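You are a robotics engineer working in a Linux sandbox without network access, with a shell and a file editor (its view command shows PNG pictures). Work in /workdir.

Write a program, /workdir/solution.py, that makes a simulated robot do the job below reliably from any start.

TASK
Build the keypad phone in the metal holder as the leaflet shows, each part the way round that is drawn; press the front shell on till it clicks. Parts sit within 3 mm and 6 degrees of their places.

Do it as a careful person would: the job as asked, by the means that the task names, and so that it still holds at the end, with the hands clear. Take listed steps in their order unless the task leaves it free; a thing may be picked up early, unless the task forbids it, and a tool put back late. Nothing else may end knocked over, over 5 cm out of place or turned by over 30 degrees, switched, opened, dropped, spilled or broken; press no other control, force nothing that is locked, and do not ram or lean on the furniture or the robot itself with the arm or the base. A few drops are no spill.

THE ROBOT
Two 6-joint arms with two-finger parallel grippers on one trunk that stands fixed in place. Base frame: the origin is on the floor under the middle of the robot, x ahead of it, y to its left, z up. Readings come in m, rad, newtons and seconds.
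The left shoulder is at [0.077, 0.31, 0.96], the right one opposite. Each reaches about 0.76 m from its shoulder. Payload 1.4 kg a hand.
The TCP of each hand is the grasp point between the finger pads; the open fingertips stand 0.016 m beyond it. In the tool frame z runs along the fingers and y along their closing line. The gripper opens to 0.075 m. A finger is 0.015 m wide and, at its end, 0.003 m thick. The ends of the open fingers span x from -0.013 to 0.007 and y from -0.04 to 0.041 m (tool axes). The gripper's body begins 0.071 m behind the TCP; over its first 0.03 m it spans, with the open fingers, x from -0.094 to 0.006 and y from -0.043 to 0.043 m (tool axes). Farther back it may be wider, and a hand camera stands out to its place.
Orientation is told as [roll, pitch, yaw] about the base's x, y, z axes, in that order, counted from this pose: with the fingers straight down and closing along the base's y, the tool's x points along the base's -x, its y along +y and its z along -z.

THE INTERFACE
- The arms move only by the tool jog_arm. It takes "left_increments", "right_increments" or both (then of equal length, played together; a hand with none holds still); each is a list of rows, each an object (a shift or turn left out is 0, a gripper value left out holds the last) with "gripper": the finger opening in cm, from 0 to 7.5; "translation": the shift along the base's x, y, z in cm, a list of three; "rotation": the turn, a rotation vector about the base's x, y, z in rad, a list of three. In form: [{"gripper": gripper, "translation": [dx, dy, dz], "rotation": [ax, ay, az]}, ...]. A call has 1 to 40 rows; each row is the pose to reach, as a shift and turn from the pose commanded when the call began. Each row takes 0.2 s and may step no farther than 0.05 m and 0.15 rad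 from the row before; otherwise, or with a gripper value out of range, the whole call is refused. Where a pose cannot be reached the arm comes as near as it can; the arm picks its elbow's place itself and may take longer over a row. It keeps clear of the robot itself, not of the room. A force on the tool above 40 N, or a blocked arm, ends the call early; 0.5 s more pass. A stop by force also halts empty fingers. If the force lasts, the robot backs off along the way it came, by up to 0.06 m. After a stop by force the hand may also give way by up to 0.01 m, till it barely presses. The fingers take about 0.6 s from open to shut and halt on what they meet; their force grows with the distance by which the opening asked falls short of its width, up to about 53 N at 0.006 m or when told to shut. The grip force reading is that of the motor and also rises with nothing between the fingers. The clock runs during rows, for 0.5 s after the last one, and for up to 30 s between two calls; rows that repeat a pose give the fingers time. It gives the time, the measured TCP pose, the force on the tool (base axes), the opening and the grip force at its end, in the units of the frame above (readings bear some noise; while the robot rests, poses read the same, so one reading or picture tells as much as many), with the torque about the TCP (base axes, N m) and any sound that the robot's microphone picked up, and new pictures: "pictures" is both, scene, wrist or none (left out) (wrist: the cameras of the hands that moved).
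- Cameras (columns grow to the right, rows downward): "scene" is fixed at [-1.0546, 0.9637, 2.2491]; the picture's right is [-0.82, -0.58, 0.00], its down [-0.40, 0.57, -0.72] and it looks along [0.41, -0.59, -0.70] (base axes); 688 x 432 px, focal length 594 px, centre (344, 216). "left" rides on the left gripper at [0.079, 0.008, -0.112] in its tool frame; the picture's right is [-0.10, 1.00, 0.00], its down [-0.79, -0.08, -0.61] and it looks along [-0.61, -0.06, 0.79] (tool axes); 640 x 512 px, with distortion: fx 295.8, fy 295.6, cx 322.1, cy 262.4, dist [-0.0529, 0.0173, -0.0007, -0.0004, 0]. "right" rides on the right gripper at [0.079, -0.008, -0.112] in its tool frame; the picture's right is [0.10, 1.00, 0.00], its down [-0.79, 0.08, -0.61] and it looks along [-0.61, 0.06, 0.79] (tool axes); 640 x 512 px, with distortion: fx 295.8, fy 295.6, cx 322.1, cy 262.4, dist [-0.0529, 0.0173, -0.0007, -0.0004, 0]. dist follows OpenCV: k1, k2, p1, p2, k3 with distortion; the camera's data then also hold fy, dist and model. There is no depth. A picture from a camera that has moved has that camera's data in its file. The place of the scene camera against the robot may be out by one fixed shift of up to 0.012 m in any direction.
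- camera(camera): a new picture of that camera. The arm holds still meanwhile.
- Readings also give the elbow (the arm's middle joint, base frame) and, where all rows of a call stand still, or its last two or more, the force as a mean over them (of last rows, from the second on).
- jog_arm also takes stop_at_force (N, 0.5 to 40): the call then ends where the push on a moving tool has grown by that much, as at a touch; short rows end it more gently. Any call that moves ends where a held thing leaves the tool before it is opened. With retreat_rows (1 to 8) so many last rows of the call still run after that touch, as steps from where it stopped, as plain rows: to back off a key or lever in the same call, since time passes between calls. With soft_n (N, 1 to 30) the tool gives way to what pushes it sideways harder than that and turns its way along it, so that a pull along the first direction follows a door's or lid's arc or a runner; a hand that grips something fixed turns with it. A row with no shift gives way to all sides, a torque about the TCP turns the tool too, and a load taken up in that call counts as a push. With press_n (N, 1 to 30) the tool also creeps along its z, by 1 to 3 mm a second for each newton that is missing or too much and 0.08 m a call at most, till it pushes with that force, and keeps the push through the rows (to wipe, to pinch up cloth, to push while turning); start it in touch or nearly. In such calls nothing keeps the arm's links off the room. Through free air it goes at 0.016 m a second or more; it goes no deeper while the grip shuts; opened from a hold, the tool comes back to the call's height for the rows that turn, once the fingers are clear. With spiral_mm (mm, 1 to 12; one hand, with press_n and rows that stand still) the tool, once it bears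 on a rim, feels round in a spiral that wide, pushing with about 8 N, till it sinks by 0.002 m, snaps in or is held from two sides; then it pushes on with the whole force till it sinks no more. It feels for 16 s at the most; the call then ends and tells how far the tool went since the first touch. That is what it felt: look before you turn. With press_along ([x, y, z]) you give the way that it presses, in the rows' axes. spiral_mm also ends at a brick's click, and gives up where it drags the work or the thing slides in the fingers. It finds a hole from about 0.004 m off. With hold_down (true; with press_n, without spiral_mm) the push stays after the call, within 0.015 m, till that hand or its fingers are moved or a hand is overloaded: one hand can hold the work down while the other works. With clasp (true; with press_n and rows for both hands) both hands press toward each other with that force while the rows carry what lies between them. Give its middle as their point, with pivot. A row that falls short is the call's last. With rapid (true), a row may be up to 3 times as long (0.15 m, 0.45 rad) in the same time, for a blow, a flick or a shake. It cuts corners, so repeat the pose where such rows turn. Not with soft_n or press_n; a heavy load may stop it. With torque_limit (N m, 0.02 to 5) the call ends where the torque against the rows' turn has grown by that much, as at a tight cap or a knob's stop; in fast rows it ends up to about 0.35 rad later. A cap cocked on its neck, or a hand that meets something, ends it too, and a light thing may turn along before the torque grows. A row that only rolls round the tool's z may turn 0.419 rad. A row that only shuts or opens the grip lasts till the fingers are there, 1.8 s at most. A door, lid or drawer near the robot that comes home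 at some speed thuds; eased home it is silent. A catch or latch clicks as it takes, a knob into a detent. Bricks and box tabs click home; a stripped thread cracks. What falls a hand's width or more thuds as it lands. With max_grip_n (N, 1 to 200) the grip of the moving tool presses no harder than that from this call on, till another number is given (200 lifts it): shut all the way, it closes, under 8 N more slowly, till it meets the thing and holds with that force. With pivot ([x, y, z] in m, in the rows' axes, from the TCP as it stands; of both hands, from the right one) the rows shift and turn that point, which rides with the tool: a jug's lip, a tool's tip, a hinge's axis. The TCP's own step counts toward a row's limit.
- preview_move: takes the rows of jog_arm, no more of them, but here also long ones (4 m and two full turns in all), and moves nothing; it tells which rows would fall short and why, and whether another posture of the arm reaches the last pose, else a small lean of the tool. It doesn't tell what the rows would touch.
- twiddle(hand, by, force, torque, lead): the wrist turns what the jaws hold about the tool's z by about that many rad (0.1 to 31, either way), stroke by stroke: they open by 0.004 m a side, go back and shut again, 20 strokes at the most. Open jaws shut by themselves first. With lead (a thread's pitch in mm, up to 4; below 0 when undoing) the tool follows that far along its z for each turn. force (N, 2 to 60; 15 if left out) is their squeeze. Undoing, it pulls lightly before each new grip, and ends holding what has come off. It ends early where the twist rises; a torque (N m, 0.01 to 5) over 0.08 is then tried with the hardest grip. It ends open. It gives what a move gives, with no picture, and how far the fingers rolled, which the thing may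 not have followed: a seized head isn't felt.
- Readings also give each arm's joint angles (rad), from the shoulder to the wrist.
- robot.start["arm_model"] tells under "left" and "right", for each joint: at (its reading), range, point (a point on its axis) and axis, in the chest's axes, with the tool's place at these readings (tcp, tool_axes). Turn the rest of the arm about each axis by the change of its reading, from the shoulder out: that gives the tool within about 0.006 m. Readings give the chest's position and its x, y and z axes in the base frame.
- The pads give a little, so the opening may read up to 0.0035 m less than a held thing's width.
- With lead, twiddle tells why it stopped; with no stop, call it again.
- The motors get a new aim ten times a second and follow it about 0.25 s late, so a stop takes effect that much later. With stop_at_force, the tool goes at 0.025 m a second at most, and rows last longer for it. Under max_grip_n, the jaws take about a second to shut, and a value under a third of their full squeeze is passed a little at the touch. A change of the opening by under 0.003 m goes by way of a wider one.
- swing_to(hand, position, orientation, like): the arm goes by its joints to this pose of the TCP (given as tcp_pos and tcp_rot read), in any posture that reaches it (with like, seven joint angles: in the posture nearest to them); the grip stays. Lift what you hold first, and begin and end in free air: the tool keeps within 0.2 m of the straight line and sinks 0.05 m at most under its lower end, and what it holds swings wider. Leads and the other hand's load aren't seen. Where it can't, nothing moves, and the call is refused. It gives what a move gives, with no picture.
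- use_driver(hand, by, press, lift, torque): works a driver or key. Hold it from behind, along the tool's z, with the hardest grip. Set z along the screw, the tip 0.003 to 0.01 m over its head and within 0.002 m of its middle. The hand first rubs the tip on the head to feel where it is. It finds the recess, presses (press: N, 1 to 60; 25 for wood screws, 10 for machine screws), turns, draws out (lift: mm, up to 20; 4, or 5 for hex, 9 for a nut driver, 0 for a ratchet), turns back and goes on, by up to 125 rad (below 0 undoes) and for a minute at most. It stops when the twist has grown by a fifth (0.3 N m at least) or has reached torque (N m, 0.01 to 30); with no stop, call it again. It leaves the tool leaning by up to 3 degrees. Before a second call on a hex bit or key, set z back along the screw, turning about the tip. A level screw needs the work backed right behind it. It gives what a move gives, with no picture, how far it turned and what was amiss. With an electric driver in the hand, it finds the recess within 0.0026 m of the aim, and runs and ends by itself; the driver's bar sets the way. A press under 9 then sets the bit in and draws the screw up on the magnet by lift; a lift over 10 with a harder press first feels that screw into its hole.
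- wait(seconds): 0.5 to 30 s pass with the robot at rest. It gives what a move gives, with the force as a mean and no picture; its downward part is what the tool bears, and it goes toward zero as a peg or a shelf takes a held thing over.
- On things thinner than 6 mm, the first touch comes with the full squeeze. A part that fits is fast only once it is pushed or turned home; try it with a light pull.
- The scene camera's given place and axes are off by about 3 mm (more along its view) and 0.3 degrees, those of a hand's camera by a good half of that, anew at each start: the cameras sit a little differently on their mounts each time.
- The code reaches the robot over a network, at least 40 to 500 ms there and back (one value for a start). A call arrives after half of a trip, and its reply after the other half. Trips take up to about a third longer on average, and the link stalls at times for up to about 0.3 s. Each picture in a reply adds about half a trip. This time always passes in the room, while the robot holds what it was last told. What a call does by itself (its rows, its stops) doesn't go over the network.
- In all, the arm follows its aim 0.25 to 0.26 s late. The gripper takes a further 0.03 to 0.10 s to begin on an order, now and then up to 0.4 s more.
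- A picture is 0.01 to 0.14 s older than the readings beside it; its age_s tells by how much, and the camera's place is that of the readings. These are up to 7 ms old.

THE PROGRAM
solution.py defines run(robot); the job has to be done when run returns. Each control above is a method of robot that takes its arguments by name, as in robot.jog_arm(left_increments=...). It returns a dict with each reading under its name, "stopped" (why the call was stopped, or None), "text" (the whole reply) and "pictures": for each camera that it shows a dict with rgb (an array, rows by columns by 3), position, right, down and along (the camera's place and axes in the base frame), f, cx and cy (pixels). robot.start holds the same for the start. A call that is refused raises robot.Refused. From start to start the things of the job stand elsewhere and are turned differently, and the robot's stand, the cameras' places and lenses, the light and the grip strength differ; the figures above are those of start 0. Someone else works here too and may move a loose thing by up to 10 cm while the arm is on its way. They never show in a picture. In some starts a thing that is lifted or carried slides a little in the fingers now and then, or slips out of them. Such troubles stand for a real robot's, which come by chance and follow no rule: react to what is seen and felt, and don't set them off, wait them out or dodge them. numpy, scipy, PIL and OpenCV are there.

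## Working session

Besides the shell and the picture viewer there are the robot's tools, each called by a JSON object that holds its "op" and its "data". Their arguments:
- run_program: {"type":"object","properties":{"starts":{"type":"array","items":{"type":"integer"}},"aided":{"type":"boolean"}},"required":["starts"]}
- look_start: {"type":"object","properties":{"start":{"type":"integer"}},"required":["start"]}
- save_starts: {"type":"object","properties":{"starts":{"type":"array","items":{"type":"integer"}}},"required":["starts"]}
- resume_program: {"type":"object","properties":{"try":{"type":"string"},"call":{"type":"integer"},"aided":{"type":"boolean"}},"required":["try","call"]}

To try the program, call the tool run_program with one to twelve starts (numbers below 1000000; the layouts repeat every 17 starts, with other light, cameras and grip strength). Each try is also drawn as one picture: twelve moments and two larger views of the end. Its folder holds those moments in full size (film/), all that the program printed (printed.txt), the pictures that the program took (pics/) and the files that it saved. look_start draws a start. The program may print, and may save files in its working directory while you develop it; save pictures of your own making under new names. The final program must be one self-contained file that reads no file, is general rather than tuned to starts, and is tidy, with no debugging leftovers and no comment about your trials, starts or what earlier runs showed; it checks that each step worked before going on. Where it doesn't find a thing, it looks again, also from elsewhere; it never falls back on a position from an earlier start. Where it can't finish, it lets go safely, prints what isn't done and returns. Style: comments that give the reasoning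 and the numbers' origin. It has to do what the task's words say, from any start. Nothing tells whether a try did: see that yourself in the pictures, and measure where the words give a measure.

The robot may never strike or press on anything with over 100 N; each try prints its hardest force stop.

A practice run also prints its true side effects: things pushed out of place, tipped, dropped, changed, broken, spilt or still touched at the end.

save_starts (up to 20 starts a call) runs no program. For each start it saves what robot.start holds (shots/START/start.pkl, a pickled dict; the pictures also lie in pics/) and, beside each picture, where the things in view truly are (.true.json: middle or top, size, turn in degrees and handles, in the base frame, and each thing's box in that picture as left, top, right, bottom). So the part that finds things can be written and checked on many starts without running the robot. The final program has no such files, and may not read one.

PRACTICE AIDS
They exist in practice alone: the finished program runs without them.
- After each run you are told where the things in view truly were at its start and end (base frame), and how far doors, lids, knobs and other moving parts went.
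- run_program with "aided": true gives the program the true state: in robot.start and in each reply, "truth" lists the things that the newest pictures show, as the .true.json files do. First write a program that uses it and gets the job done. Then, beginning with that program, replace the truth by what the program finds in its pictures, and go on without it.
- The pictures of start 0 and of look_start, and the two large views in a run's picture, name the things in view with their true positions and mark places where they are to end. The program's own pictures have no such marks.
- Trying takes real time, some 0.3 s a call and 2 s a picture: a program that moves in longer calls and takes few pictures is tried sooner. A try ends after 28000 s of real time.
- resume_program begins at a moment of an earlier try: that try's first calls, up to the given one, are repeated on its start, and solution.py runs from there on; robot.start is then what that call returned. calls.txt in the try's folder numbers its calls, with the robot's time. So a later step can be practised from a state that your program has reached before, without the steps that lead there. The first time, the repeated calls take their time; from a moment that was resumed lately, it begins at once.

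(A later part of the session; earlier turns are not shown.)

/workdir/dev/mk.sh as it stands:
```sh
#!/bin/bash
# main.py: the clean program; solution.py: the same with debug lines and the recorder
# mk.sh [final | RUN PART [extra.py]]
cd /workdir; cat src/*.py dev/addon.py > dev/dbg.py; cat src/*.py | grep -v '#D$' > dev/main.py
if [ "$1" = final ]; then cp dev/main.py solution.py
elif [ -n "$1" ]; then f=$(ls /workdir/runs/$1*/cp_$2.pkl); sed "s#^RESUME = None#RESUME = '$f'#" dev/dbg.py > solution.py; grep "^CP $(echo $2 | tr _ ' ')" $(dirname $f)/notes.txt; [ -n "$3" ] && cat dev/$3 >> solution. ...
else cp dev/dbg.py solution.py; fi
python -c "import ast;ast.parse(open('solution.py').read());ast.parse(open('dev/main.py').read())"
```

```bash
cd /workdir; cat src/e_world.py src/f_plan.py
```

```text
# --------------------------------------------------------------------------
# What is where.
# --------------------------------------------------------------------------

class Thing:
    def __init__(self, name, shape, height=STAND, lying=(6, 2)):
        self.name, self.shape = name, shape
        self.height = height         # where its underside is expected,
        self.lying = lying           # and how sure that and its levelness are (mm, degrees)
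        self.estimate = None         # its pose in the room, or in the hand that holds it
        self.known = False
        self.hand = None
        self.fit = None              # the fit that confirmed it in the last picture


class World:
    def __init__(self, robot, things):
        self.kalman = Filter()
        self.arms = [Arm(robot, side, self.kalman) for side in ('left', 'right')]
        self.things = things
        for thing in things:
            thing.estimate = self.kalman.add(np.eye(4), np.eye(6))
        self.arm = self.picture = None       # the newest picture, and whose it is

    def locate(self, thing):
        pose, rows = thing.estimate.value, self.kalman.rows(thing.estimate)
        if thing.hand is None:
            return pose, rows
        tool, tool_rows = thing.hand.tool()
        return tool @ pose, rows + adjoint(inv(pose)) @ tool_rows

    def pose(self, thing):
        return self.locate(thing)[0]

    def relative(self, base, thing):
        """A thing's pose and rows in the axes of a (pose, rows) pair."""
        pose, rows = self.locate(thing)
        pose = inv(base[0]) @ pose
        return pose, rows - adjoint(inv(pose)) @ base[1]

    def hand_over(self, thing, hand):
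        """From now on the thing moves with this hand; with None, it stays where it is."""
        self.kalman.recast(thing.estimate, *(self.relative(hand.tool(), thing) if hand else self.locate(thing)))
        thing.hand = hand

    def turn(self, thing, yaw):
        """Counts a thing's axes as turned, where it looks the same so."""
        self.kalman.recast(thing.estimate, thing.estimate.value @ flat(yaw=yaw),
                           adjoint(flat(yaw=-yaw)) @ self.kalman.rows(thing.estimate))

    def centre(self, part, grip):
        """Closing fingers push a part into their middle and turn it flat against them."""
        into_part = adjoint(inv(part.estimate.value))
        self.kalman.loosen(part.estimate, into_part @ np.diag([0.5, 3, 0.4, 0.05, 0.015, 0.1]) ** 2 @ into_part.T)
        squeeze = into_part @ np.diag([50, 0.15, 50, 0.015, 1, 0.008]) ** 2 @ into_part.T
        self.kalman.update(lambda: (part.estimate.value, self.kalman.rows(part.estimate)),
                           inv(grip), inv(squeeze), np.zeros(6))

    def pin(self, thing, base, place, play):
        """Takes in that a thing is at a place on a base, within a play (a covariance)."""
        self.kalman.update(lambda: self.relative(self.locate(base), thing), place, inv(play), np.zeros(6))

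    def neighbours(self, pose, distance, but):
        return [thing for thing in self.things if thing.known and thing is not but and
                norm((self.pose(thing) - pose)[:2, 3]) < distance + norm(thing.shape.size[:2]) / 2]

    def visibility(self, thing, pose):
        """A function that tells which of the thing's edge points the newest picture shows."""
        camera, shape = self.arm.camera()[0], thing.shape
        screens = [(gripper_solids(self.arm.opening), self.arm.mount.value, 1.5)]
        for other in self.neighbours(camera @ pose, norm(shape.size[:2]) / 2 + 50, thing):
            screens.append((other.shape.solids, inv(self.pose(other)) @ camera, 0.4))

        def visible(pose):
            points = mapped(pose, shape.points)
            shown = shape.facing(inv(pose)[:3, 3]) & self.picture.covers(points)
            points *= 1 - 2 / norm(points, axis=1, keepdims=True)    # clear of what it lies on
            for solids, frame, margin in screens:
                shown[shown] = ~hidden(solids, frame[:3, 3], mapped(frame, points[shown]), margin)
            return np.flatnonzero(shown)
        return visible

    def fit_floor(self, shape, pose):
        """The errors of a fit that no number of edge points averages away."""
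        distance, size = norm(pose[:3, 3]), norm(shape.size[:2])
        blur = 0.25 * distance / self.picture.focal[0]
        ray = pose[:3, 3] @ pose[:3, :3] / distance
        floor = np.diag([blur] * 3 + [2.5 * blur / size] * 3) ** 2
        # A small thing's size in the picture errs alike every time, so it tells little of its distance.
        floor[:3, :3] += np.outer(ray, ray) * ((1.5 + (45 / size) ** 2) * blur * distance / size) ** 2
        return floor

    def take_in(self, fit, shape, predict):
        soften = inv(np.eye(6) + fit.weights @ self.fit_floor(shape, fit.pose))
        self.kalman.update(predict, fit.pose, soften @ fit.weights, soften @ fit.pull)

    def fit_known(self, thing, leeway=0):
        """A known thing's fit where it is expected, or None."""
        expected, rows = self.relative(self.arm.camera(), thing)
        if norm(expected[:3, 3]) > 330 + thing.shape.size[1]:
            return None
        doubt = self.kalman.doubt(rows) + leeway
        held = thing.hand is not None        # then it lies in the fingers' shadow
        fit = self.picture.fit(thing.shape, expected, doubt + self.fit_floor(thing.shape, expected),
                               self.visibility(thing, expected), lenient=held)
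        if not fit or len(fit.found) < 10 or fit.cost > 25:
            return None
        if fit.share < (0.35 if held else 0.48 if len(fit.found) > 100 else 0.58):
            return None
        # Sought more than some 9 mm around, a few edges may fit anything.
        return fit if np.trace(doubt[:2, :2]) < 2 * 3 ** 2 or self.plausible(thing, fit) else None

    def track(self, thing, leeway=0, least=0):
        """Confirms a known thing; with leeway (a covariance), also if it has moved that much."""
        fit = self.fit_known(thing, leeway)
        if not fit or fit.share < least:
            return False
        self.kalman.loosen(thing.estimate, leeway)
        self.take_in(fit, thing.shape, lambda: self.relative(self.arm.camera(), thing))
        thing.fit = fit
        return True

    def look(self, arm):
        """Takes in the picture that came with the arm's last move."""
        self.arm, self.picture = arm, Picture(arm.reply['pictures'][arm.side])
        merits = {}
        for thing in self.things:
            thing.fit = None
            if thing.known and thing.hand in (None, arm):
                fit = self.fit_known(thing)
                merits[thing] = fit.merit if fit else -math.inf
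        # The clearest fit goes first: it pins the camera down for the others.
        for thing in sorted(merits, key=merits.get, reverse=True):
            self.track(thing)

    def calibrate(self):
        """The open fingers in the picture tell how the camera sits on the hand."""
        mount, shape = self.arm.mount, fingers_shape(self.arm.opening)

        def predict():
            return inv(mount.value), -adjoint(mount.value) @ self.kalman.rows(mount)
        expected, rows = predict()
        doubt = self.kalman.doubt(rows) + self.fit_floor(shape, expected)
        fit = self.picture.fit(shape, expected, doubt, lambda pose: np.arange(len(shape.points)))
        if fit and fit.share > 0.7:
            self.take_in(fit, shape, predict)
            return True
        return False

    def plausible(self, thing, fit):
        """Whether a fit is good enough to take for the thing, found anew."""
        shape = thing.shape
        facing = shape.facing(inv(fit.pose)[:3, 3])
        facing, found = (np.bincount(shape.group[which], minlength=len(shape.groups)) for which in (facing, fit.found))
        if (fit.share < 0.68 or min(fit.shares.values()) < 0.4 or (found < np.minimum(10, 0.3 * facing)).any()
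                or len(fit.shown) < min(90, 0.55 * facing.sum()) or fit.cost > 20):
            return False
        if thing.name == 'keypad':       # the mended phone has the same keys in a green shell
            around = np.array([(x, y, 4) for x in (-22.5, 22.5) for y in range(-20, 21, 5)])
            colours = sample(self.picture.log, self.picture.project(mapped(fit.pose, around)))
            return np.median(colours @ CUES['green']) < 0.2
        return True

    def seek(self, thing, within=lambda pose: True):
        """Searches the whole of the newest picture for a thing."""
        camera, camera_rows = self.arm.camera()
        shape, picture = thing.shape, self.picture
        blocked = np.zeros(picture.rgb.shape[:2], np.float32)
        for side in (-1, 1):
            finger = np.r_[FINGER_POINTS, [(x, y, -60) for x in (9, -60) for y in (0, 26)]]
            finger = (finger + [0, self.arm.opening / 2, 0]) * [1, side, 1]
            pixels = picture.project(mapped(inv(self.arm.mount.value), finger))
            cv2.fillConvexPoly(blocked, cv2.convexHull(pixels.astype(np.int32)), 1)
        blocked = cv2.dilate(blocked, np.ones((7, 7)))
        prior = spread(15, *thing.lying, 15)
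        best = None
        for pose in filter(within, picture.proposals(shape, camera, thing.height, blocked)):
            fits = []
            # An outline looks the same either way round, so both ways compete.
            for yaw in (0, math.pi) if shape.turns == 1 else (0,):
                expected = inv(camera) @ pose @ flat(yaw=yaw)
                unsure = self.kalman.doubt(adjoint(inv(expected)) @ camera_rows)
                # The proposal is where the picture shows the thing, whatever its distance.
                ray = expected[:3, 3] @ expected[:3, :3] / norm(expected[:3, 3])
                scope = spread(0.4 + norm(shape.size) / 80, 0.1, thing.lying[1] / 2, 3)
                scope[:3, :3] += np.outer(ray, ray) * (thing.lying[0] ** 2 + unsure[2, 2]) / 2
                scope[3:5, 3:5] += unsure[3:5, 3:5]
                fits.append(picture.fit(shape, expected, prior + unsure,
                                        self.visibility(thing, expected), scope))
            fit = max(filter(None, fits), key=lambda fit: fit.merit, default=None)
            # Of a part that the picture's border cuts, a corner would fit several ways round.
            whole = fit and (shape.size[0] > 80 or picture.covers(mapped(fit.pose, shape.points)).mean() > 0.85)
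            if whole and self.plausible(thing, fit) and (best is None or fit.merit > best.merit):
                best = fit
            if best and best.share > 0.85 and len(best.found) > 90:
                break
        if best is None:
            return False
        found = camera @ best.pose
        # The dots and keys of other parts can pass for a small part, but never well.
        if best.share < 0.85 and norm(shape.size) < 30 and any(
                (np.abs((inv(self.pose(other)) @ found)[:2, 3]) < other.shape.size[:2] / 2 + 3).all()
                for other in self.things if other.known and other.shape.size[0] < 80):
            return False
        self.kalman.reset(thing.estimate, flat(*found[:2, 3], thing.height, yaw_of(found)), prior)
        thing.known, thing.hand, thing.fit = True, None, best
        self.take_in(best, shape, lambda: self.relative(self.arm.camera(), thing))
        return True




# --------------------------------------------------------------------------
# Choosing how to move a part.
# --------------------------------------------------------------------------

LEANS = np.arange(0, 41, 5) * DEGREE     # beyond 40 degrees the camera comes too low
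PAD = np.array([(x, 0, FINGERTIP[2] - back) for back in np.arange(0, 12, 0.5)
                for x in np.arange(7, -6 - 0.7 * back, -0.5)])
GAPS = (1.6, 2.5, 4.5)                   # the gripper takes no step under 3 mm
BENCH = np.array([[0, 0, 1, -TABLE]])


def hand_pose(x, y, z, yaw=0.0, lean=0.0):
    """Fingers down, and leaning so that they point away from the camera's side."""
    return flat(x, y, z, yaw) @ motion([0, 0, 0, 0, -lean, 0]) @ FINGERS_DOWN


class Grip:
    """A way to hold a part: where the tool is in the part's axes."""

    def __init__(self, quarter, lean, width, top, tip, along):
        self.width, self.lean, self.tip = width, lean, tip
        self.family = quarter, along
        pose = hand_pose(0, 0, 0, 0, lean)
        pose = raised(pose, tip - mapped(pose, FINGERTIP)[2])
        pad = mapped(pose, PAD)
        # The stretch of the pads that touches the part lies around the point along it.
        self.pose = flat(yaw=quarter * math.pi / 2) @ flat(along - pad[pad[:, 2] < top, 0].mean()) @ pose
        self.cost = 0.0


class Part(Thing):
    def __init__(self, name, shape, parent, seat, entry, holds, **lying):
        super().__init__(name, shape, **lying)
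        self.parent = parent
        self.seats = [flat(*seat, math.tau * k / shape.turns) for k in range(shape.turns)]
        self.entry = entry           # how high over its seat it must be to pass the guides
        self.home = None             # (mat, pose on it) where it is laid out
        self.rests = []              # (thing, pose on it) where it can wait for a new grip
        self.pad = None              # (part, point on it): a flat top in the phone to set a small part on
        self.installed = False
        self.grips = []
        # A hold is the fingertips' height over the underside, then for holds off
        # the middle: how far off, and the width and height of what is gripped.
        for rank, (tip, *other) in enumerate(holds):
            for quarter, lean in itertools.product(range(4), LEANS):
                along, width, top = other or (0, shape.size[1 - quarter % 2], shape.size[2])
                # Under 10 mm the first touch comes with the full squeeze, and the fingers hide the part.
                if 10 < width < 60 and (quarter % 2 or not other):
                    self.grips.append(Grip(quarter, lean, width, top, tip, along))
                    self.grips[-1].cost = rank + 0.3 * abs(lean / DEGREE - 10) / 5


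class Move:
    """Taking a part with a grip to a pose on another thing."""

    def __init__(self, arm, grip, gaps, base, place, seating, cost):
        self.arm, self.grip = arm, grip
        self.gaps = gaps             # between fingers and part, before taking it and after leaving it
        self.base, self.place, self.seating, self.cost = base, place, seating, cost

    def onto(self, base, point):
        """The move that ends, turned the same way, at a point on another part of the phone."""
        return Move(self.arm, self.grip, (GAPS[1], GAPS[1]), base, flat(*point, yaw_of(self.place)), False, self.cost)


class Planner:
    def __init__(self, world, is_clear):
        self.world, self.is_clear = world, is_clear

    def room(self, part, pose, grip, gap, solids):
        """How far the fingers, opened by the gap, stay from everything beside them."""
        points = np.concatenate([(FINGER_POINTS + [0, grip.width / 2 + out, 0]) * [1, side, 1]
                                 for side in (-1, 1) for out in (0, gap)])
        points = mapped(pose @ grip.pose, points)
        room = 9.0
        for solid in solids:
            distances = points @ solid[:, :3].T + solid[:, 3]
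            # Heights are known better, and a soft arm may brush a top: 0.3 mm do there.
            distances[:, solid[:, 2] > 0.9] *= 5
            room = min(room, distances.max(1).min())
        return room

    def options(self, part, pose):
        """The cost and the fingers' gap for each arm and grip that can hold the part at a pose."""
        solids = [BENCH]
        for thing in self.world.neighbours(pose, 110, part):
            solids += [solid @ inv(self.world.pose(thing)) for solid in thing.shape.solids]
        options = {}
        for grip in part.grips:
            slacks = {}
            for arm in self.world.arms:
                joints = arm.chain.inverse(raised(pose @ grip.pose, 25))
                if arm.chain.slack(joints) > 0.09 and joints[2] > 0.4:
                    # Near a joint's end, or with a straight elbow, the arm is hard to steer.
                    slacks[arm] = 0.1 / arm.chain.slack(joints) + 4 * max(0, 0.9 - joints[2])
            if slacks:
                room, gap = max((min(self.room(part, pose, grip, gap, solids), gap + 1), gap) for gap in GAPS)
                if room > 0.7:
                    options.update({(arm, grip): (cost + 3 * max(0, 2.2 - room) + 0.3 * (max(GAPS) - gap), gap)
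                                    for arm, cost in slacks.items()})
        return options

    def moves(self, part, start, taking, base, place, seating):
        """All moves from a pose with these options to a place, the best first."""
        end = self.world.pose(base) @ place
        leaving = self.options(part, end)
        turn = abs(yaw_of(inv(start) @ end))
        return sorted((Move(*key, (taking[key][1], leaving[key][1]), base, place, seating,
                            key[1].cost + taking[key][0] + leaving[key][0] + 0.3 * turn)
                       for key in taking if key in leaving), key=lambda move: move.cost)

    def plan(self, part, start):
        """The next move: into the seat if one grip does it, or else onto a rest; or None."""
        answers = {}

        def is_clear(arm, grip, pose):
            known = answers.setdefault((arm, grip.family, pose.tobytes()), {})
            if grip.lean not in known:
                # More lean only brings the hand nearer to the trunk.
                known[grip.lean] = (all(clear for lean, clear in known.items() if lean < grip.lean)
                                    and self.is_clear(arm, pose @ grip.pose))
            return known[grip.lean]

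        def first_clear(moves, start):
            for move in moves:
                stops = [move, move.onto(*part.pad)] if part.pad else [move]
                ends = [start] + [self.world.pose(stop.base) @ stop.place for stop in stops]
                if all(is_clear(move.arm, move.grip, end) for end in ends):
                    return move
            return None

        def seating(start):
            taking = self.options(part, start)
            moves = [move for seat in part.seats for move in self.moves(part, start, taking, part.parent, seat, True)]
            return sorted(moves, key=lambda move: move.cost), taking

        moves, taking = seating(start)
        best = first_clear(moves, start)
        limit = best.cost if best else math.inf
        for base, place in part.rests if limit > 6 else ():
            if base.known:
                rest = self.world.pose(base) @ place
                first, second = self.moves(part, start, taking, base, place, False), seating(rest)[0]
                if first and second and first[0].cost + second[0].cost + 4 < limit:
                    first, second = first_clear(first, start), first_clear(second, rest)
                    if first and second and first.cost + second.cost + 4 < limit:
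                        best, limit = first, first.cost + second.cost + 4
        return best
```

```bash
cd /workdir; bash dev/mk.sh; cat dev/addon.py; cat dev/nt.sh
```

```text
# ---- development only ----
import pickle, sys, time, traceback, glob, os
RESUME = None
LIMIT = 6
def checkpoint(job, name):
    w = job.world
    if not isinstance(job.robot, Recorder): return
    start = dict(job.robot.start); start['pictures'] = {h: {a: b for a, b in p.items() if a != 'rgb'} for h, p in start['pictures'].items()}
    state = dict(start=start, n=job.robot.n, cov=w.kalman.covariance, values=[e.value for e in w.kalman.estimates], busy=[a.side for a in job.busy], arm=w.arm.side,
                 things={t.name: (t.known, getattr(t, 'installed', False)) for t in w.things},
                 arms=[{k: getattr(a, k) for k in ('reading', 'opening', 'command', 'sag', 'effects', 'landings')} for a in w.arms], time=w.arm.reply['time'])
    pickle.dump(state, open(f'cp_{name.replace(" ", "_")}.pkl', 'wb'))
    print(f'CP {name} call {job.robot.n}')
def load_state(robot, file):
    s = pickle.load(open(file, 'rb')); now = robot.__dict__.get('now', robot.start); robot.start = s['start']; job = Job(robot); w = job.world
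    w.kalman.covariance = s['cov']
    for e, v in zip(w.kalman.estimates, s['values']): e.value = v
    for t in w.things: t.known, t.installed = s['things'][t.name]
    for a, d in zip(w.arms, s['arms']): a.__dict__.update(d); a.reply = dict(a.reply, time=s['time'])
    job.busy = [a for a in w.arms if a.side in s['busy']]; w.arm = [a for a in w.arms if a.side == s['arm']][0]; robot.n = s['n']
    if 'time' in now: print('resumed', now['time'], s['time'], (w.arm.read(now) - w.arm.reading)[:3, 3].round(2))
    return job
def restore(job):
    return load_state(job.robot, RESUME) if RESUME else job
class Recorder:
    def __init__(s, robot):
        s.robot = robot; s.start = robot.start; s.Refused = robot.Refused; s.n = 0; s.f = open('log.pkl', 'wb'); s.dump('start', {}, robot.start)
    def dump(s, name, k, r):
        r = dict(r); r['pictures'] = {h: {a: b for a, b in p.items() if a != 'rgb'} for h, p in r.get('pictures', {}).items()}
        pickle.dump((s.n, name, k, r, time.time()), s.f); s.f.flush()
    def __getattr__(s, name):
        def call(**k):
            r = getattr(s.robot, name)(**k); s.n += 1; s.dump(name, k, r); return r
        return call
_look = World.look
def _collect(w, arm):
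    _look(w, arm)
    if isinstance(arm.robot, Recorder):
        with open('col.pkl', 'ab') as f:
            pickle.dump(dict(n=arm.robot.n, side=arm.side, data={k: v for k, v in arm.reply['pictures'][arm.side].items() if k != 'rgb'}, cam=arm.camera()[0], mount=arm.mount.value, opening=arm.opening,
                things={t.name: (w.pose(t), t.hand is not None, getattr(t, 'installed', False), t.fit.share if t.fit else 0) for t in w.things if t.known}), f)
World.look = _collect
_run = run
def run(robot):
    t = time.time(); out = sys.stdout
    rec = Recorder(robot)
    if RESUME: rec.now, rec.start = rec.start, pickle.load(open(RESUME, 'rb'))['start']
    class Tee:
        def __init__(s): s.f = open('notes.txt', 'w'); s.skip = False
        def write(s, text):
            s.f.write(text); s.f.flush()
            if (text.startswith('[') and text.endswith(('l]', 'r]'))) or text.startswith('CP '): s.skip = True
            if not s.skip: out.write(text)
            if text.endswith('\n'): s.skip = False
        def flush(s): pass
    sys.stdout = Tee()
    try: _run(rec)
    except Exception: print(traceback.format_exc()[-700:])
    finally: sys.stdout = out
    print('real seconds', round(time.time() - t))
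#!/bin/bash
# nt.sh RUN from to [go]: notes between call numbers
f=$(ls /workdir/runs/$1*/notes.txt)
awk -v a=$2 -v b=$3 -v g=$4 '/^\[/{n=substr($1,2)+0} n>=a && n<=b && (g || ($4!="go" && $4!="found"))' $f | sed 's/np.float64//g' | { if [ -z "$4" ]; then sed 's/|.*//'; else cat; fi; } | cut -c1-${W:-190}
```

{"op": "run_program", "data": {"starts": [18,21,23,24]}}

```text
start 18: the program ran to its end; ended at 1122 s after 478 calls; force stops 0; side effects: none; picture: runs/023_start18/film.png
truly, at the start (base frame, m): rear shell middle [0.515, 0.049, 0.76], turned 103.0 degrees; small battery middle [0.421, 0.293, 0.755], turned 90.0 degrees; vibration motor middle [0.611, 0.292, 0.755], turned -90.0 degrees; torch module middle [0.571, 0.207, 0.755], turned 0.0 degrees; main board middle [0.421, -0.042, 0.754], turned -94.0 degrees; display module middle [0.394, -0.136, 0.754], turned 86.0 degrees; earpiece middle [0.469, -0.141, 0.754], turned -94.0 degrees; keypad middle [0.549, -0.147, 0.756], turned -94.0 degrees; front shell middle [0.575, -0.056, 0.75], turned -94.0 degrees; brown mailer left front ear middle [0.376, -0.455, 0.741], turned to -0.0 degrees (shut 90.0, open 0.0); brown mailer front wall middle [0.375, -0.565, 0.741], turned to 0.0 degrees (shut 90.0, open 0.0); brown mailer left outer wall middle [0.455, -0.445, 0.741], turned to -0.0 degrees (shut 90.0, open 0.0); brown mailer left wall top middle [0.455, -0.413, 0.741], turned to -0.0 degrees (shut 90.0, open 0.0); brown mailer left inner wall middle [0.455, -0.381, 0.741], turned to -0.0 degrees (shut 90.0, open 0.0); brown mailer middle [0.455, -0.565, 0.741], turned -90.0 degrees; mended phone middle [0.455, -0.26, 0.748], turned -86.0 degrees
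truly, at the end (base frame, m): rear shell middle [0.505, 0.08, 0.756], turned -90.0 degrees; small battery middle [0.481, 0.079, 0.755], turned -90.0 degrees; loudspeaker middle [0.519, 0.08, 0.755], turned 90.0 degrees; rear camera middle [0.556, 0.292, 0.755], turned -90.0 degrees; vibration motor middle [0.611, 0.292, 0.755], turned -90.0 degrees; torch module middle [0.553, 0.08, 0.755], turned 90.0 degrees; main board middle [0.421, -0.042, 0.754], turned -94.0 degrees; display module middle [0.394, -0.136, 0.754], turned 86.0 degrees; earpiece middle [0.469, -0.141, 0.754], turned -94.0 degrees; keypad middle [0.549, -0.147, 0.756], turned -94.0 degrees; front shell middle [0.575, -0.056, 0.75], turned -94.0 degrees; brown mailer left front ear middle [0.376, -0.455, 0.741], turned to -0.0 degrees (shut 90.0, open 0.0); brown mailer front wall middle [0.375, -0.565, 0.741], turned to 0.0 degrees (shut 90.0, open 0.0); brown mailer left wall top middle [0.455, -0.413, 0.741], turned to -0.0 degrees (shut 90.0, open 0.0); brown mailer left outer wall middle [0.455, -0.445, 0.741], turned to -0.0 degrees (shut 90.0, open 0.0); brown mailer left inner wall middle [0.455, -0.381, 0.741], turned to -0.0 degrees (shut 90.0, open 0.0)
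truly, parts that move: brown mailer left front ear turns from 90 (shut) to 0 (open) degrees: -0 at the start, -0 to -0 on the way, -0 at the end; brown mailer front wall turns from 90 (shut) to 0 (open) degrees: 0 at the start, 0 to 0 on the way, 0 at the end; brown mailer left outer wall turns from 90 (shut) to 0 (open) degrees: -0 at the start, -0 to -0 on the way, -0 at the end; brown mailer left wall top turns from 90 (shut) to 0 (open) degrees: -0 at the start, -0 to -0 on the way, -0 at the end; brown mailer left inner wall turns from 90 (shut) to 0 (open) degrees: -0 at the start, -0 to -0 on the way, -0 at the end; brown mailer left back ear turns from 90 (shut) to 0 (open) degrees: 0 at the start, 0 to 0 on the way, 0 at the end; brown mailer left lid wing turns from 90 (shut) to 0 (open) degrees: 0 at the start, 0 to 0 on the way, 0 at the end
Trying again: the torch has slid in the fingers.
Trying again: the loudspeaker is not down in its seat.
Trying again: the loudspeaker is not where it was.
Trying again: the loudspeaker is not where it was.
Trying again: the loudspeaker is not where it was.
Trying again: the loudspeaker is not where it was.
Trying again: the loudspeaker is not where it was.
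Trying again: the loudspeaker is not where it was.
Giving up: too many setbacks. Not done: fitting the loudspeaker, fitting the motor, fitting the rear camera, fitting the main board, fitting the earpiece, fitting the display, fitting the keypad, fitting the front shell, pressing the front shell on.
real seconds 1424

start 21: the program ran to its end; ended at 717 s after 250 calls; force stops 0; side effects: none; picture: runs/023_start21/film.png
truly, at the start (base frame, m): rear shell middle [0.429, -0.018, 0.755], turned 91.0 degrees; small battery middle [0.282, 0.238, 0.755], turned 87.0 degrees; loudspeaker middle [0.361, 0.234, 0.755], turned -3.0 degrees; rear camera middle [0.416, 0.232, 0.755], turned -93.0 degrees; vibration motor middle [0.471, 0.23, 0.755], turned -93.0 degrees; torch module middle [0.428, 0.146, 0.755], turned -3.0 degrees; main board middle [0.354, -0.104, 0.754], turned -97.0 degrees; display module middle [0.322, -0.195, 0.754], turned 83.0 degrees; earpiece middle [0.396, -0.205, 0.754], turned -97.0 degrees; keypad middle [0.476, -0.215, 0.756], turned -97.0 degrees; front shell middle [0.507, -0.126, 0.75], turned -97.0 degrees; parts rest middle [0.369, 0.189, 0.746], turned -93.0 degrees; parts rest middle [0.427, -0.163, 0.746], turned -97.0 degrees; mended phone middle [0.355, -0.31, 0.748], turned -86.0 degrees; boxed charger middle [0.495, -0.31, 0.749], turned -95.0 degrees; brown mailer left inner wall middle [0.355, -0.431, 0.741], turned to -0.0 degrees (shut 90.0, open 0.0)
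truly, at the end (base frame, m): rear shell middle [0.405, 0.03, 0.756], turned -90.0 degrees; small battery middle [0.381, 0.029, 0.755], turned -90.0 degrees; loudspeaker middle [0.419, 0.029, 0.755], turned 90.0 degrees; rear camera middle [0.438, 0.039, 0.755], turned -90.0 degrees; vibration motor middle [0.438, 0.02, 0.755], turned -90.0 degrees; torch module middle [0.454, 0.029, 0.755], turned 90.0 degrees; main board middle [0.354, -0.104, 0.754], turned -97.0 degrees; display module middle [0.322, -0.195, 0.754], turned 83.0 degrees; earpiece middle [0.396, -0.205, 0.754], turned -97.0 degrees; keypad middle [0.476, -0.215, 0.756], turned -97.0 degrees; front shell middle [0.507, -0.126, 0.75], turned -97.0 degrees; brown mailer left front ear middle [0.276, -0.505, 0.741], turned to -0.0 degrees (shut 90.0, open 0.0); brown mailer left inner wall middle [0.355, -0.431, 0.741], turned to -0.0 degrees (shut 90.0, open 0.0); brown mailer left wall top middle [0.355, -0.463, 0.741], turned to -0.0 degrees (shut 90.0, open 0.0); brown mailer left outer wall middle [0.355, -0.495, 0.741], turned to -0.0 degrees (shut 90.0, open 0.0); mended phone middle [0.355, -0.31, 0.748], turned -86.0 degrees
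truly, parts that move: brown mailer left inner wall turns from 90 (shut) to 0 (open) degrees: -0 at the start, -0 to -0 on the way, -0 at the end; brown mailer left front ear turns from 90 (shut) to 0 (open) degrees: -0 at the start, -0 to -0 on the way, -0 at the end; brown mailer left wall top turns from 90 (shut) to 0 (open) degrees: -0 at the start, -0 to -0 on the way, -0 at the end; brown mailer left outer wall turns from 90 (shut) to 0 (open) degrees: -0 at the start, -0 to -0 on the way, -0 at the end; brown mailer left back ear turns from 90 (shut) to 0 (open) degrees: 0 at the start, 0 to 0 on the way, 0 at the end; brown mailer front wall turns from 90 (shut) to 0 (open) degrees: 0 at the start, 0 to 0 on the way, 0 at the end; brown mailer left lid wing turns from 90 (shut) to 0 (open) degrees: 0 at the start, 0 to 0 on the way, 0 at the end
Trying again: the rear camera is not where it was.
Giving up: the rear camera is nowhere to be seen. Not done: fitting the rear camera, fitting the main board, fitting the earpiece, fitting the display, fitting the keypad, fitting the front shell, pressing the front shell on.
real seconds 887

start 23: the program ran to its end; ended at 818 s after 285 calls; force stops 0; side effects: none; picture: runs/023_start23/film.png
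truly, at the start (base frame, m): rear shell middle [0.33, 0.092, 0.758], turned -75.0 degrees; small battery middle [0.315, 0.29, 0.755], turned 90.0 degrees; loudspeaker middle [0.395, 0.29, 0.755], turned 0.0 degrees; rear camera middle [0.45, 0.29, 0.755], turned -90.0 degrees; vibration motor middle [0.505, 0.29, 0.755], turned -90.0 degrees; torch module middle [0.465, 0.205, 0.755], turned 0.0 degrees; main board middle [0.326, -0.044, 0.754], turned -97.0 degrees; display module middle [0.295, -0.136, 0.754], turned 83.0 degrees; earpiece middle [0.369, -0.145, 0.754], turned -97.0 degrees; keypad middle [0.449, -0.155, 0.756], turned -97.0 degrees; front shell middle [0.484, -0.043, 0.75], turned 62.0 degrees; parts rest middle [0.4, -0.103, 0.746], turned -97.0 degrees; mended phone middle [0.355, -0.26, 0.748], turned -86.0 degrees; boxed charger middle [0.495, -0.26, 0.749], turned -95.0 degrees; brown mailer left inner wall middle [0.355, -0.381, 0.741], turned to -0.0 degrees (shut 90.0, open 0.0); parts rest middle [0.405, 0.245, 0.746], turned -90.0 degrees
truly, at the end (base frame, m): rear shell middle [0.405, 0.08, 0.756], turned -90.0 degrees; main board middle [0.406, 0.079, 0.761], turned -90.0 degrees; display module middle [0.295, -0.136, 0.754], turned 83.0 degrees; keypad middle [0.449, -0.155, 0.756], turned -97.0 degrees; front shell middle [0.484, -0.043, 0.75], turned 62.0 degrees; brown mailer left front ear middle [0.276, -0.455, 0.741], turned to -0.0 degrees (shut 90.0, open 0.0); brown mailer left wall top middle [0.355, -0.413, 0.741], turned to -0.0 degrees (shut 90.0, open 0.0); brown mailer left outer wall middle [0.355, -0.445, 0.741], turned to -0.0 degrees (shut 90.0, open 0.0); brown mailer left inner wall middle [0.355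, -0.381, 0.741], turned to -0.0 degrees (shut 90.0, open 0.0); brown mailer front wall middle [0.275, -0.565, 0.741], turned to 0.0 degrees (shut 90.0, open 0.0); brown mailer left back ear middle [0.434, -0.455, 0.741], turned to 0.0 degrees (shut 90.0, open 0.0); brown mailer middle [0.355, -0.565, 0.741], turned -90.0 degrees; mended phone middle [0.355, -0.26, 0.748], turned -86.0 degrees; brown mailer back wall middle [0.436, -0.565, 0.741], turned to -0.0 degrees (shut 90.0, open 0.0); parts rest middle [0.405, 0.245, 0.746], turned -90.0 degrees; brown mailer left lid wing middle [0.515, -0.464, 0.741], turned to 0.0 degrees (shut 90.0, open 0.0)
truly, parts that move: brown mailer left inner wall turns from 90 (shut) to 0 (open) degrees: -0 at the start, -0 to -0 on the way, -0 at the end; brown mailer left front ear turns from 90 (shut) to 0 (open) degrees: -0 at the start, -0 to -0 on the way, -0 at the end; brown mailer left wall top turns from 90 (shut) to 0 (open) degrees: -0 at the start, -0 to -0 on the way, -0 at the end; brown mailer left outer wall turns from 90 (shut) to 0 (open) degrees: -0 at the start, -0 to -0 on the way, -0 at the end; brown mailer front wall turns from 90 (shut) to 0 (open) degrees: 0 at the start, 0 to 0 on the way, 0 at the end; brown mailer left back ear turns from 90 (shut) to 0 (open) degrees: 0 at the start, 0 to 0 on the way, 0 at the end; brown mailer back wall turns from 90 (shut) to 0 (open) degrees: -0 at the start, -0 to -0 on the way, -0 at the end; brown mailer left lid wing turns from 90 (shut) to 0 (open) degrees: 0 at the start, 0 to 0 on the way, 0 at the end
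Trying again: the earpiece has slid in the fingers.
Trying again: the earpiece is not where it was.
Giving up: the earpiece is nowhere to be seen. Not done: fitting the earpiece, fitting the display, fitting the keypad, fitting the front shell, pressing the front shell on.
real seconds 1089

start 24: the program ran to its end; ended at 701 s after 251 calls; force stops 0; side effects: none; picture: runs/023_start24/film.png
truly, at the start (base frame, m): rear shell middle [0.413, 0.231, 0.758], turned 103.0 degrees; small battery middle [0.344, 0.324, 0.755], turned 94.0 degrees; loudspeaker middle [0.424, 0.329, 0.755], turned 4.0 degrees; rear camera middle [0.479, 0.333, 0.755], turned -86.0 degrees; vibration motor middle [0.534, 0.337, 0.755], turned -86.0 degrees; torch module middle [0.5, 0.25, 0.755], turned 4.0 degrees; main board middle [0.409, 0.019, 0.754], turned -101.0 degrees; display module middle [0.371, -0.07, 0.754], turned 79.0 degrees; earpiece middle [0.445, -0.085, 0.754], turned -101.0 degrees; keypad middle [0.524, -0.1, 0.756], turned -101.0 degrees; front shell middle [0.545, 0.008, 0.75], turned 110.0 degrees; brown mailer left front ear middle [0.326, -0.405, 0.741], turned to -0.0 degrees (shut 90.0, open 0.0); brown mailer left outer wall middle [0.405, -0.395, 0.741], turned to -0.0 degrees (shut 90.0, open 0.0); brown mailer left wall top middle [0.405, -0.362, 0.741], turned to -0.0 degrees (shut 90.0, open 0.0); brown mailer front wall middle [0.325, -0.515, 0.741], turned to 0.0 degrees (shut 90.0, open 0.0); parts rest middle [0.437, 0.285, 0.746], turned -86.0 degrees
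truly, at the end (base frame, m): rear shell middle [0.455, 0.13, 0.756], turned -90.0 degrees; small battery middle [0.432, 0.129, 0.755], turned -90.0 degrees; main board middle [0.409, 0.019, 0.754], turned -101.0 degrees; display module middle [0.371, -0.07, 0.754], turned 79.0 degrees; earpiece middle [0.445, -0.085, 0.754], turned -101.0 degrees; keypad middle [0.524, -0.1, 0.756], turned -101.0 degrees; front shell middle [0.545, 0.008, 0.75], turned 110.0 degrees; brown mailer left front ear middle [0.326, -0.405, 0.741], turned to -0.0 degrees (shut 90.0, open 0.0); brown mailer front wall middle [0.325, -0.515, 0.741], turned to 0.0 degrees (shut 90.0, open 0.0); brown mailer left outer wall middle [0.405, -0.395, 0.741], turned to -0.0 degrees (shut 90.0, open 0.0); brown mailer left wall top middle [0.405, -0.362, 0.741], turned to -0.0 degrees (shut 90.0, open 0.0); brown mailer middle [0.405, -0.515, 0.741], turned -90.0 degrees; brown mailer left inner wall middle [0.405, -0.331, 0.741], turned to -0.0 degrees (shut 90.0, open 0.0); brown mailer right front ear middle [0.326, -0.625, 0.741], turned to -0.0 degrees (shut 90.0, open 0.0); parts rest middle [0.437, 0.285, 0.746], turned -86.0 degrees; brown mailer left back ear middle [0.484, -0.405, 0.741], turned to 0.0 degrees (shut 90.0, open 0.0)
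truly, parts that move: brown mailer left front ear turns from 90 (shut) to 0 (open) degrees: -0 at the start, -0 to -0 on the way, -0 at the end; brown mailer left outer wall turns from 90 (shut) to 0 (open) degrees: -0 at the start, -0 to -0 on the way, -0 at the end; brown mailer left wall top turns from 90 (shut) to 0 (open) degrees: -0 at the start, -0 to -0 on the way, -0 at the end; brown mailer front wall turns from 90 (shut) to 0 (open) degrees: 0 at the start, 0 to 0 on the way, 0 at the end; brown mailer left inner wall turns from 90 (shut) to 0 (open) degrees: -0 at the start, -0 to -0 on the way, -0 at the end; brown mailer right front ear turns from 90 (shut) to 0 (open) degrees: -0 at the start, -0 to -0 on the way, -0 at the end; brown mailer left back ear turns from 90 (shut) to 0 (open) degrees: 0 at the start, 0 to 0 on the way, 0 at the end; brown mailer left lid wing turns from 90 (shut) to 0 (open) degrees: 0 at the start, 0 to 0 on the way, 0 at the end
Trying again: the rear camera is not where it was.
Giving up: the rear camera is nowhere to be seen. Not done: fitting the rear camera, fitting the main board, fitting the earpiece, fitting the display, fitting the keypad, fitting the front shell, pressing the front shell on.
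real seconds 882
```

```bash
cd /workdir; grep -n "^CP\|Trying" runs/023_start21/notes.txt; W=170 bash dev/nt.sh 023_start21 95 230 | tail -75
```

```text
23:CP rear shell call 20
62:CP battery call 65
86:CP torch call 86
114:CP loudspeaker call 109
144:CP motor call 133
176:CP rear camera call 158
205:Trying again: the rear camera is not where it was.
[95 291s l] down [1.1  0.15 0.26] 
[97 294s l] shut 15.4 16.2 11.9 
[98 296s l] lifted 15.4 [ 1.25  0.03 -1.15 -0.   -0.    0.  ] [-0.17  0.29 -0.14  0.    0.01 -0.  ] 
[99 303s l] at [ 0.23 -0.2  16.22] 0.32 [0.2  0.43 0.37] [0.5, 1.2, 0.6] 
[100 307s l] at [ 0.15 -1.36  2.55] 1.39 [0.17 0.42 0.36] [0.5, -0.3, 0.8] 
[101 309s l] TOUCH [-0.51 -0.54 -0.48 -0.44] [-0.9, 1.4, 2.5] 
[101 309s l] at [-0.25 -1.17 -0.05] 1.22 [0.15 0.26 0.14] [-0.9, 1.4, 2.5] 
[102 314s l] at [-0.07 -0.23 10.14] 0.25 [0.14 0.27 0.24] [1.2, -0.4, 0.0] 
[103 317s l] at [0.22 0.48 4.97] 0.55 [0.13 0.27 0.23] [-0.4, 1.1, 1.4] 
[104 320s l] sunk 
[104 320s l] at [-0.19  0.06  0.09] 0.21 [0.14 0.27 0.23] [0.9, -0.1, 3.7] 
[109 329s l] SEAT torch [-0.17 -0.35  0.16] 0.46 [ 0.24 -0.05  0.07  0.37] 
CP loudspeaker call 109
[112 329s l] PLAN loudspeaker left lean 10 tip 2.9 width 24.0 gaps (4.5, 4.5) to rear shell 0 yaw -92 cost 1.4 
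[115 345s l] hover [0.57 0.64 8.26] 
[116 348s l] down [0.19 0.54 2.15] 
[117 352s l] down [0.22 0.4  0.35] 
[119 354s l] shut 23.4 24.0 11.9 
[120 356s l] lifted 23.4 [ 0.17 -0.02 -0.26  0.   -0.    0.  ] [-0.02 -0.44 -0.28  0.    0.    0.  ] 
[121 363s l] at [-0.22  0.19 16.18] 0.3 [0.16 0.38 0.43] [-0.1, 0.5, 1.1] 
[122 367s l] at [-0.73  0.73  3.6 ] 1.03 [0.14 0.36 0.42] [0.5, 0.6, 0.6] 
[123 369s l] TOUCH [-0.5  -0.42 -0.38 -0.45] [0.6, 1.8, 3.6] 
[123 369s l] at [-0.64  0.32 -0.02] 0.72 [0.13 0.19 0.14] [0.6, 1.8, 3.6] 
[124 374s l] at [-0.9  -0.4   8.08] 0.99 [0.12 0.2  0.23] [-1.5, 0.6, 0.5] 
[125 377s l] at [0.49 0.74 5.39] 0.89 [0.11 0.2  0.23] [0.2, -0.8, -0.3] 
[126 381s l] at [0.86 0.2  5.26] 0.9 [0.11 0.2  0.23] [-0.3, 0.2, 1.1] 
[127 384s l] at [ 0.2  -0.44  2.6 ] 0.5 [0.1  0.2  0.23] [0.4, 0.0, -0.2] 
[128 387s l] sunk 
[128 387s l] at [ 0.29 -0.57 -0.05] 0.65 [0.11 0.2  0.23] [0.3, 0.0, 1.4] 
[133 397s l] SEAT loudspeaker [ 0.42 -0.81 -0.05] 0.93 [ 0.35 -0.33 -0.44  0.23] 
CP motor call 133
[136 397s l] PLAN motor left lean 10 tip 2.9 width 12.0 gaps (4.5, 4.5) to rear shell 0 yaw -2 cost 0.9 
[139 412s l] hover [0.19 0.54 6.73] 
[140 415s l] down [0.25 0.17 0.68] 
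[141 419s l] down [1.12 0.07 0.51] 
[143 422s l] shut 10.9 12.0 13.9 
[144 423s l] lifted 10.9 [ 0.64  0.01  0.21 -0.    0.02  0.  ] [ 0.07  0.    0.04  0.   -0.   -0.  ] 
[145 429s l] at [-0.25 -0.17 15.25] 0.32 [0.19 0.42 0.45] [0.7, 0.1, -0.1] 
[146 432s l] at [-0.97 -0.58  1.64] 1.16 [0.16 0.41 0.44] [-0.4, 2.1, -0.1] 
[147 435s l] TOUCH [-0.35 -0.37 -0.33 -0.31] [-0.1, 0.2, 2.4] 
[147 435s l] at [-0.75 -0.61 -0.02] 1.01 [0.15 0.25 0.14] [-0.1, 0.2, 2.4] 
[148 439s l] at [-0.65  0.71 11.08] 0.98 [0.14 0.27 0.25] [-0.2, 0.9, 0.0] 
[149 442s l] at [0.64 0.8  5.18] 1.05 [0.13 0.26 0.24] [-0.2, -0.6, 0.7] 
[150 446s l] at [-0.33 -0.85  4.33] 0.93 [0.12 0.25 0.24] [-1.8, 1.4, 0.7] 
[151 450s l] at [1.1  0.78 5.  ] 1.37 [0.12 0.25 0.24] [0.2, 0.6, 1.1] 
[152 453s l] at [-0.01  0.42  4.82] 0.45 [0.12 0.24 0.24] [-0.2, 0.2, 0.1] 
[153 456s l] sunk 
[153 456s l] at [0.41 0.3  0.23] 0.54 [0.12 0.25 0.24] [3.0, -1.3, 4.3] 
[158 465s l] SEAT motor [ 0.18  0.17 -0.05] 0.28 [ 0.   -0.03 -0.1  -0.06] 
CP rear camera call 158
[161 465s l] PLAN rear camera left lean 10 tip 2.9 width 12.0 gaps (4.5, 1.6) to rear shell 90 yaw -2 cost 1.7 
[164 481s l] hover [0.43 0.02 7.23] 
[165 484s l] down [0.05 0.83 0.73] 
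[166 488s l] down [0.33 1.59 0.83] 
[167 491s l] down [0.99 1.14 0.16] 
[169 494s l] shut 11.2 12.0 19.5 
[170 496s l] lifted 11.2 [ 1.05  0.    0.1  -0.    0.02  0.  ] [-0.1  -0.03 -0.02 -0.    0.    0.  ] 
[171 501s l] at [ 0.23  0.67 15.78] 0.73 [0.4  0.19 0.46] [-0.3, -0.1, 0.3] 
[172 504s l] at [-0.25 -0.22  0.79] 0.34 [0.39 0.17 0.45] [4.6, -1.8, -0.6] 
[173 507s l] TOUCH [-0.24 -0.26 -0.33 -0.31] [0.3, 0.1, 3.6] 
[173 507s l] at [ 0.05 -0.71 -0.01] 0.71 [0.2  0.15 0.14] [0.3, 0.1, 3.6] 
[174 512s l] at [-1.15  0.32  9.62] 1.24 [0.22 0.14 0.25] [-1.1, 0.4, -0.6] 
[175 515s l] at [ 1.38 -0.98  5.61] 1.7 [0.23 0.13 0.25] [-0.7, 0.2, 1.3] 
[176 519s l] at [0.26 0.03 4.12] 0.27 [0.21 0.13 0.24] [0.2, 0.8, 1.3] 
[177 522s l] sunk 
[177 522s l] at [ 0.24 -0.11  0.34] 0.26 [0.22 0.14 0.25] [0.7, 0.3, 2.6] 
Trying again: the rear camera is not where it was.
```

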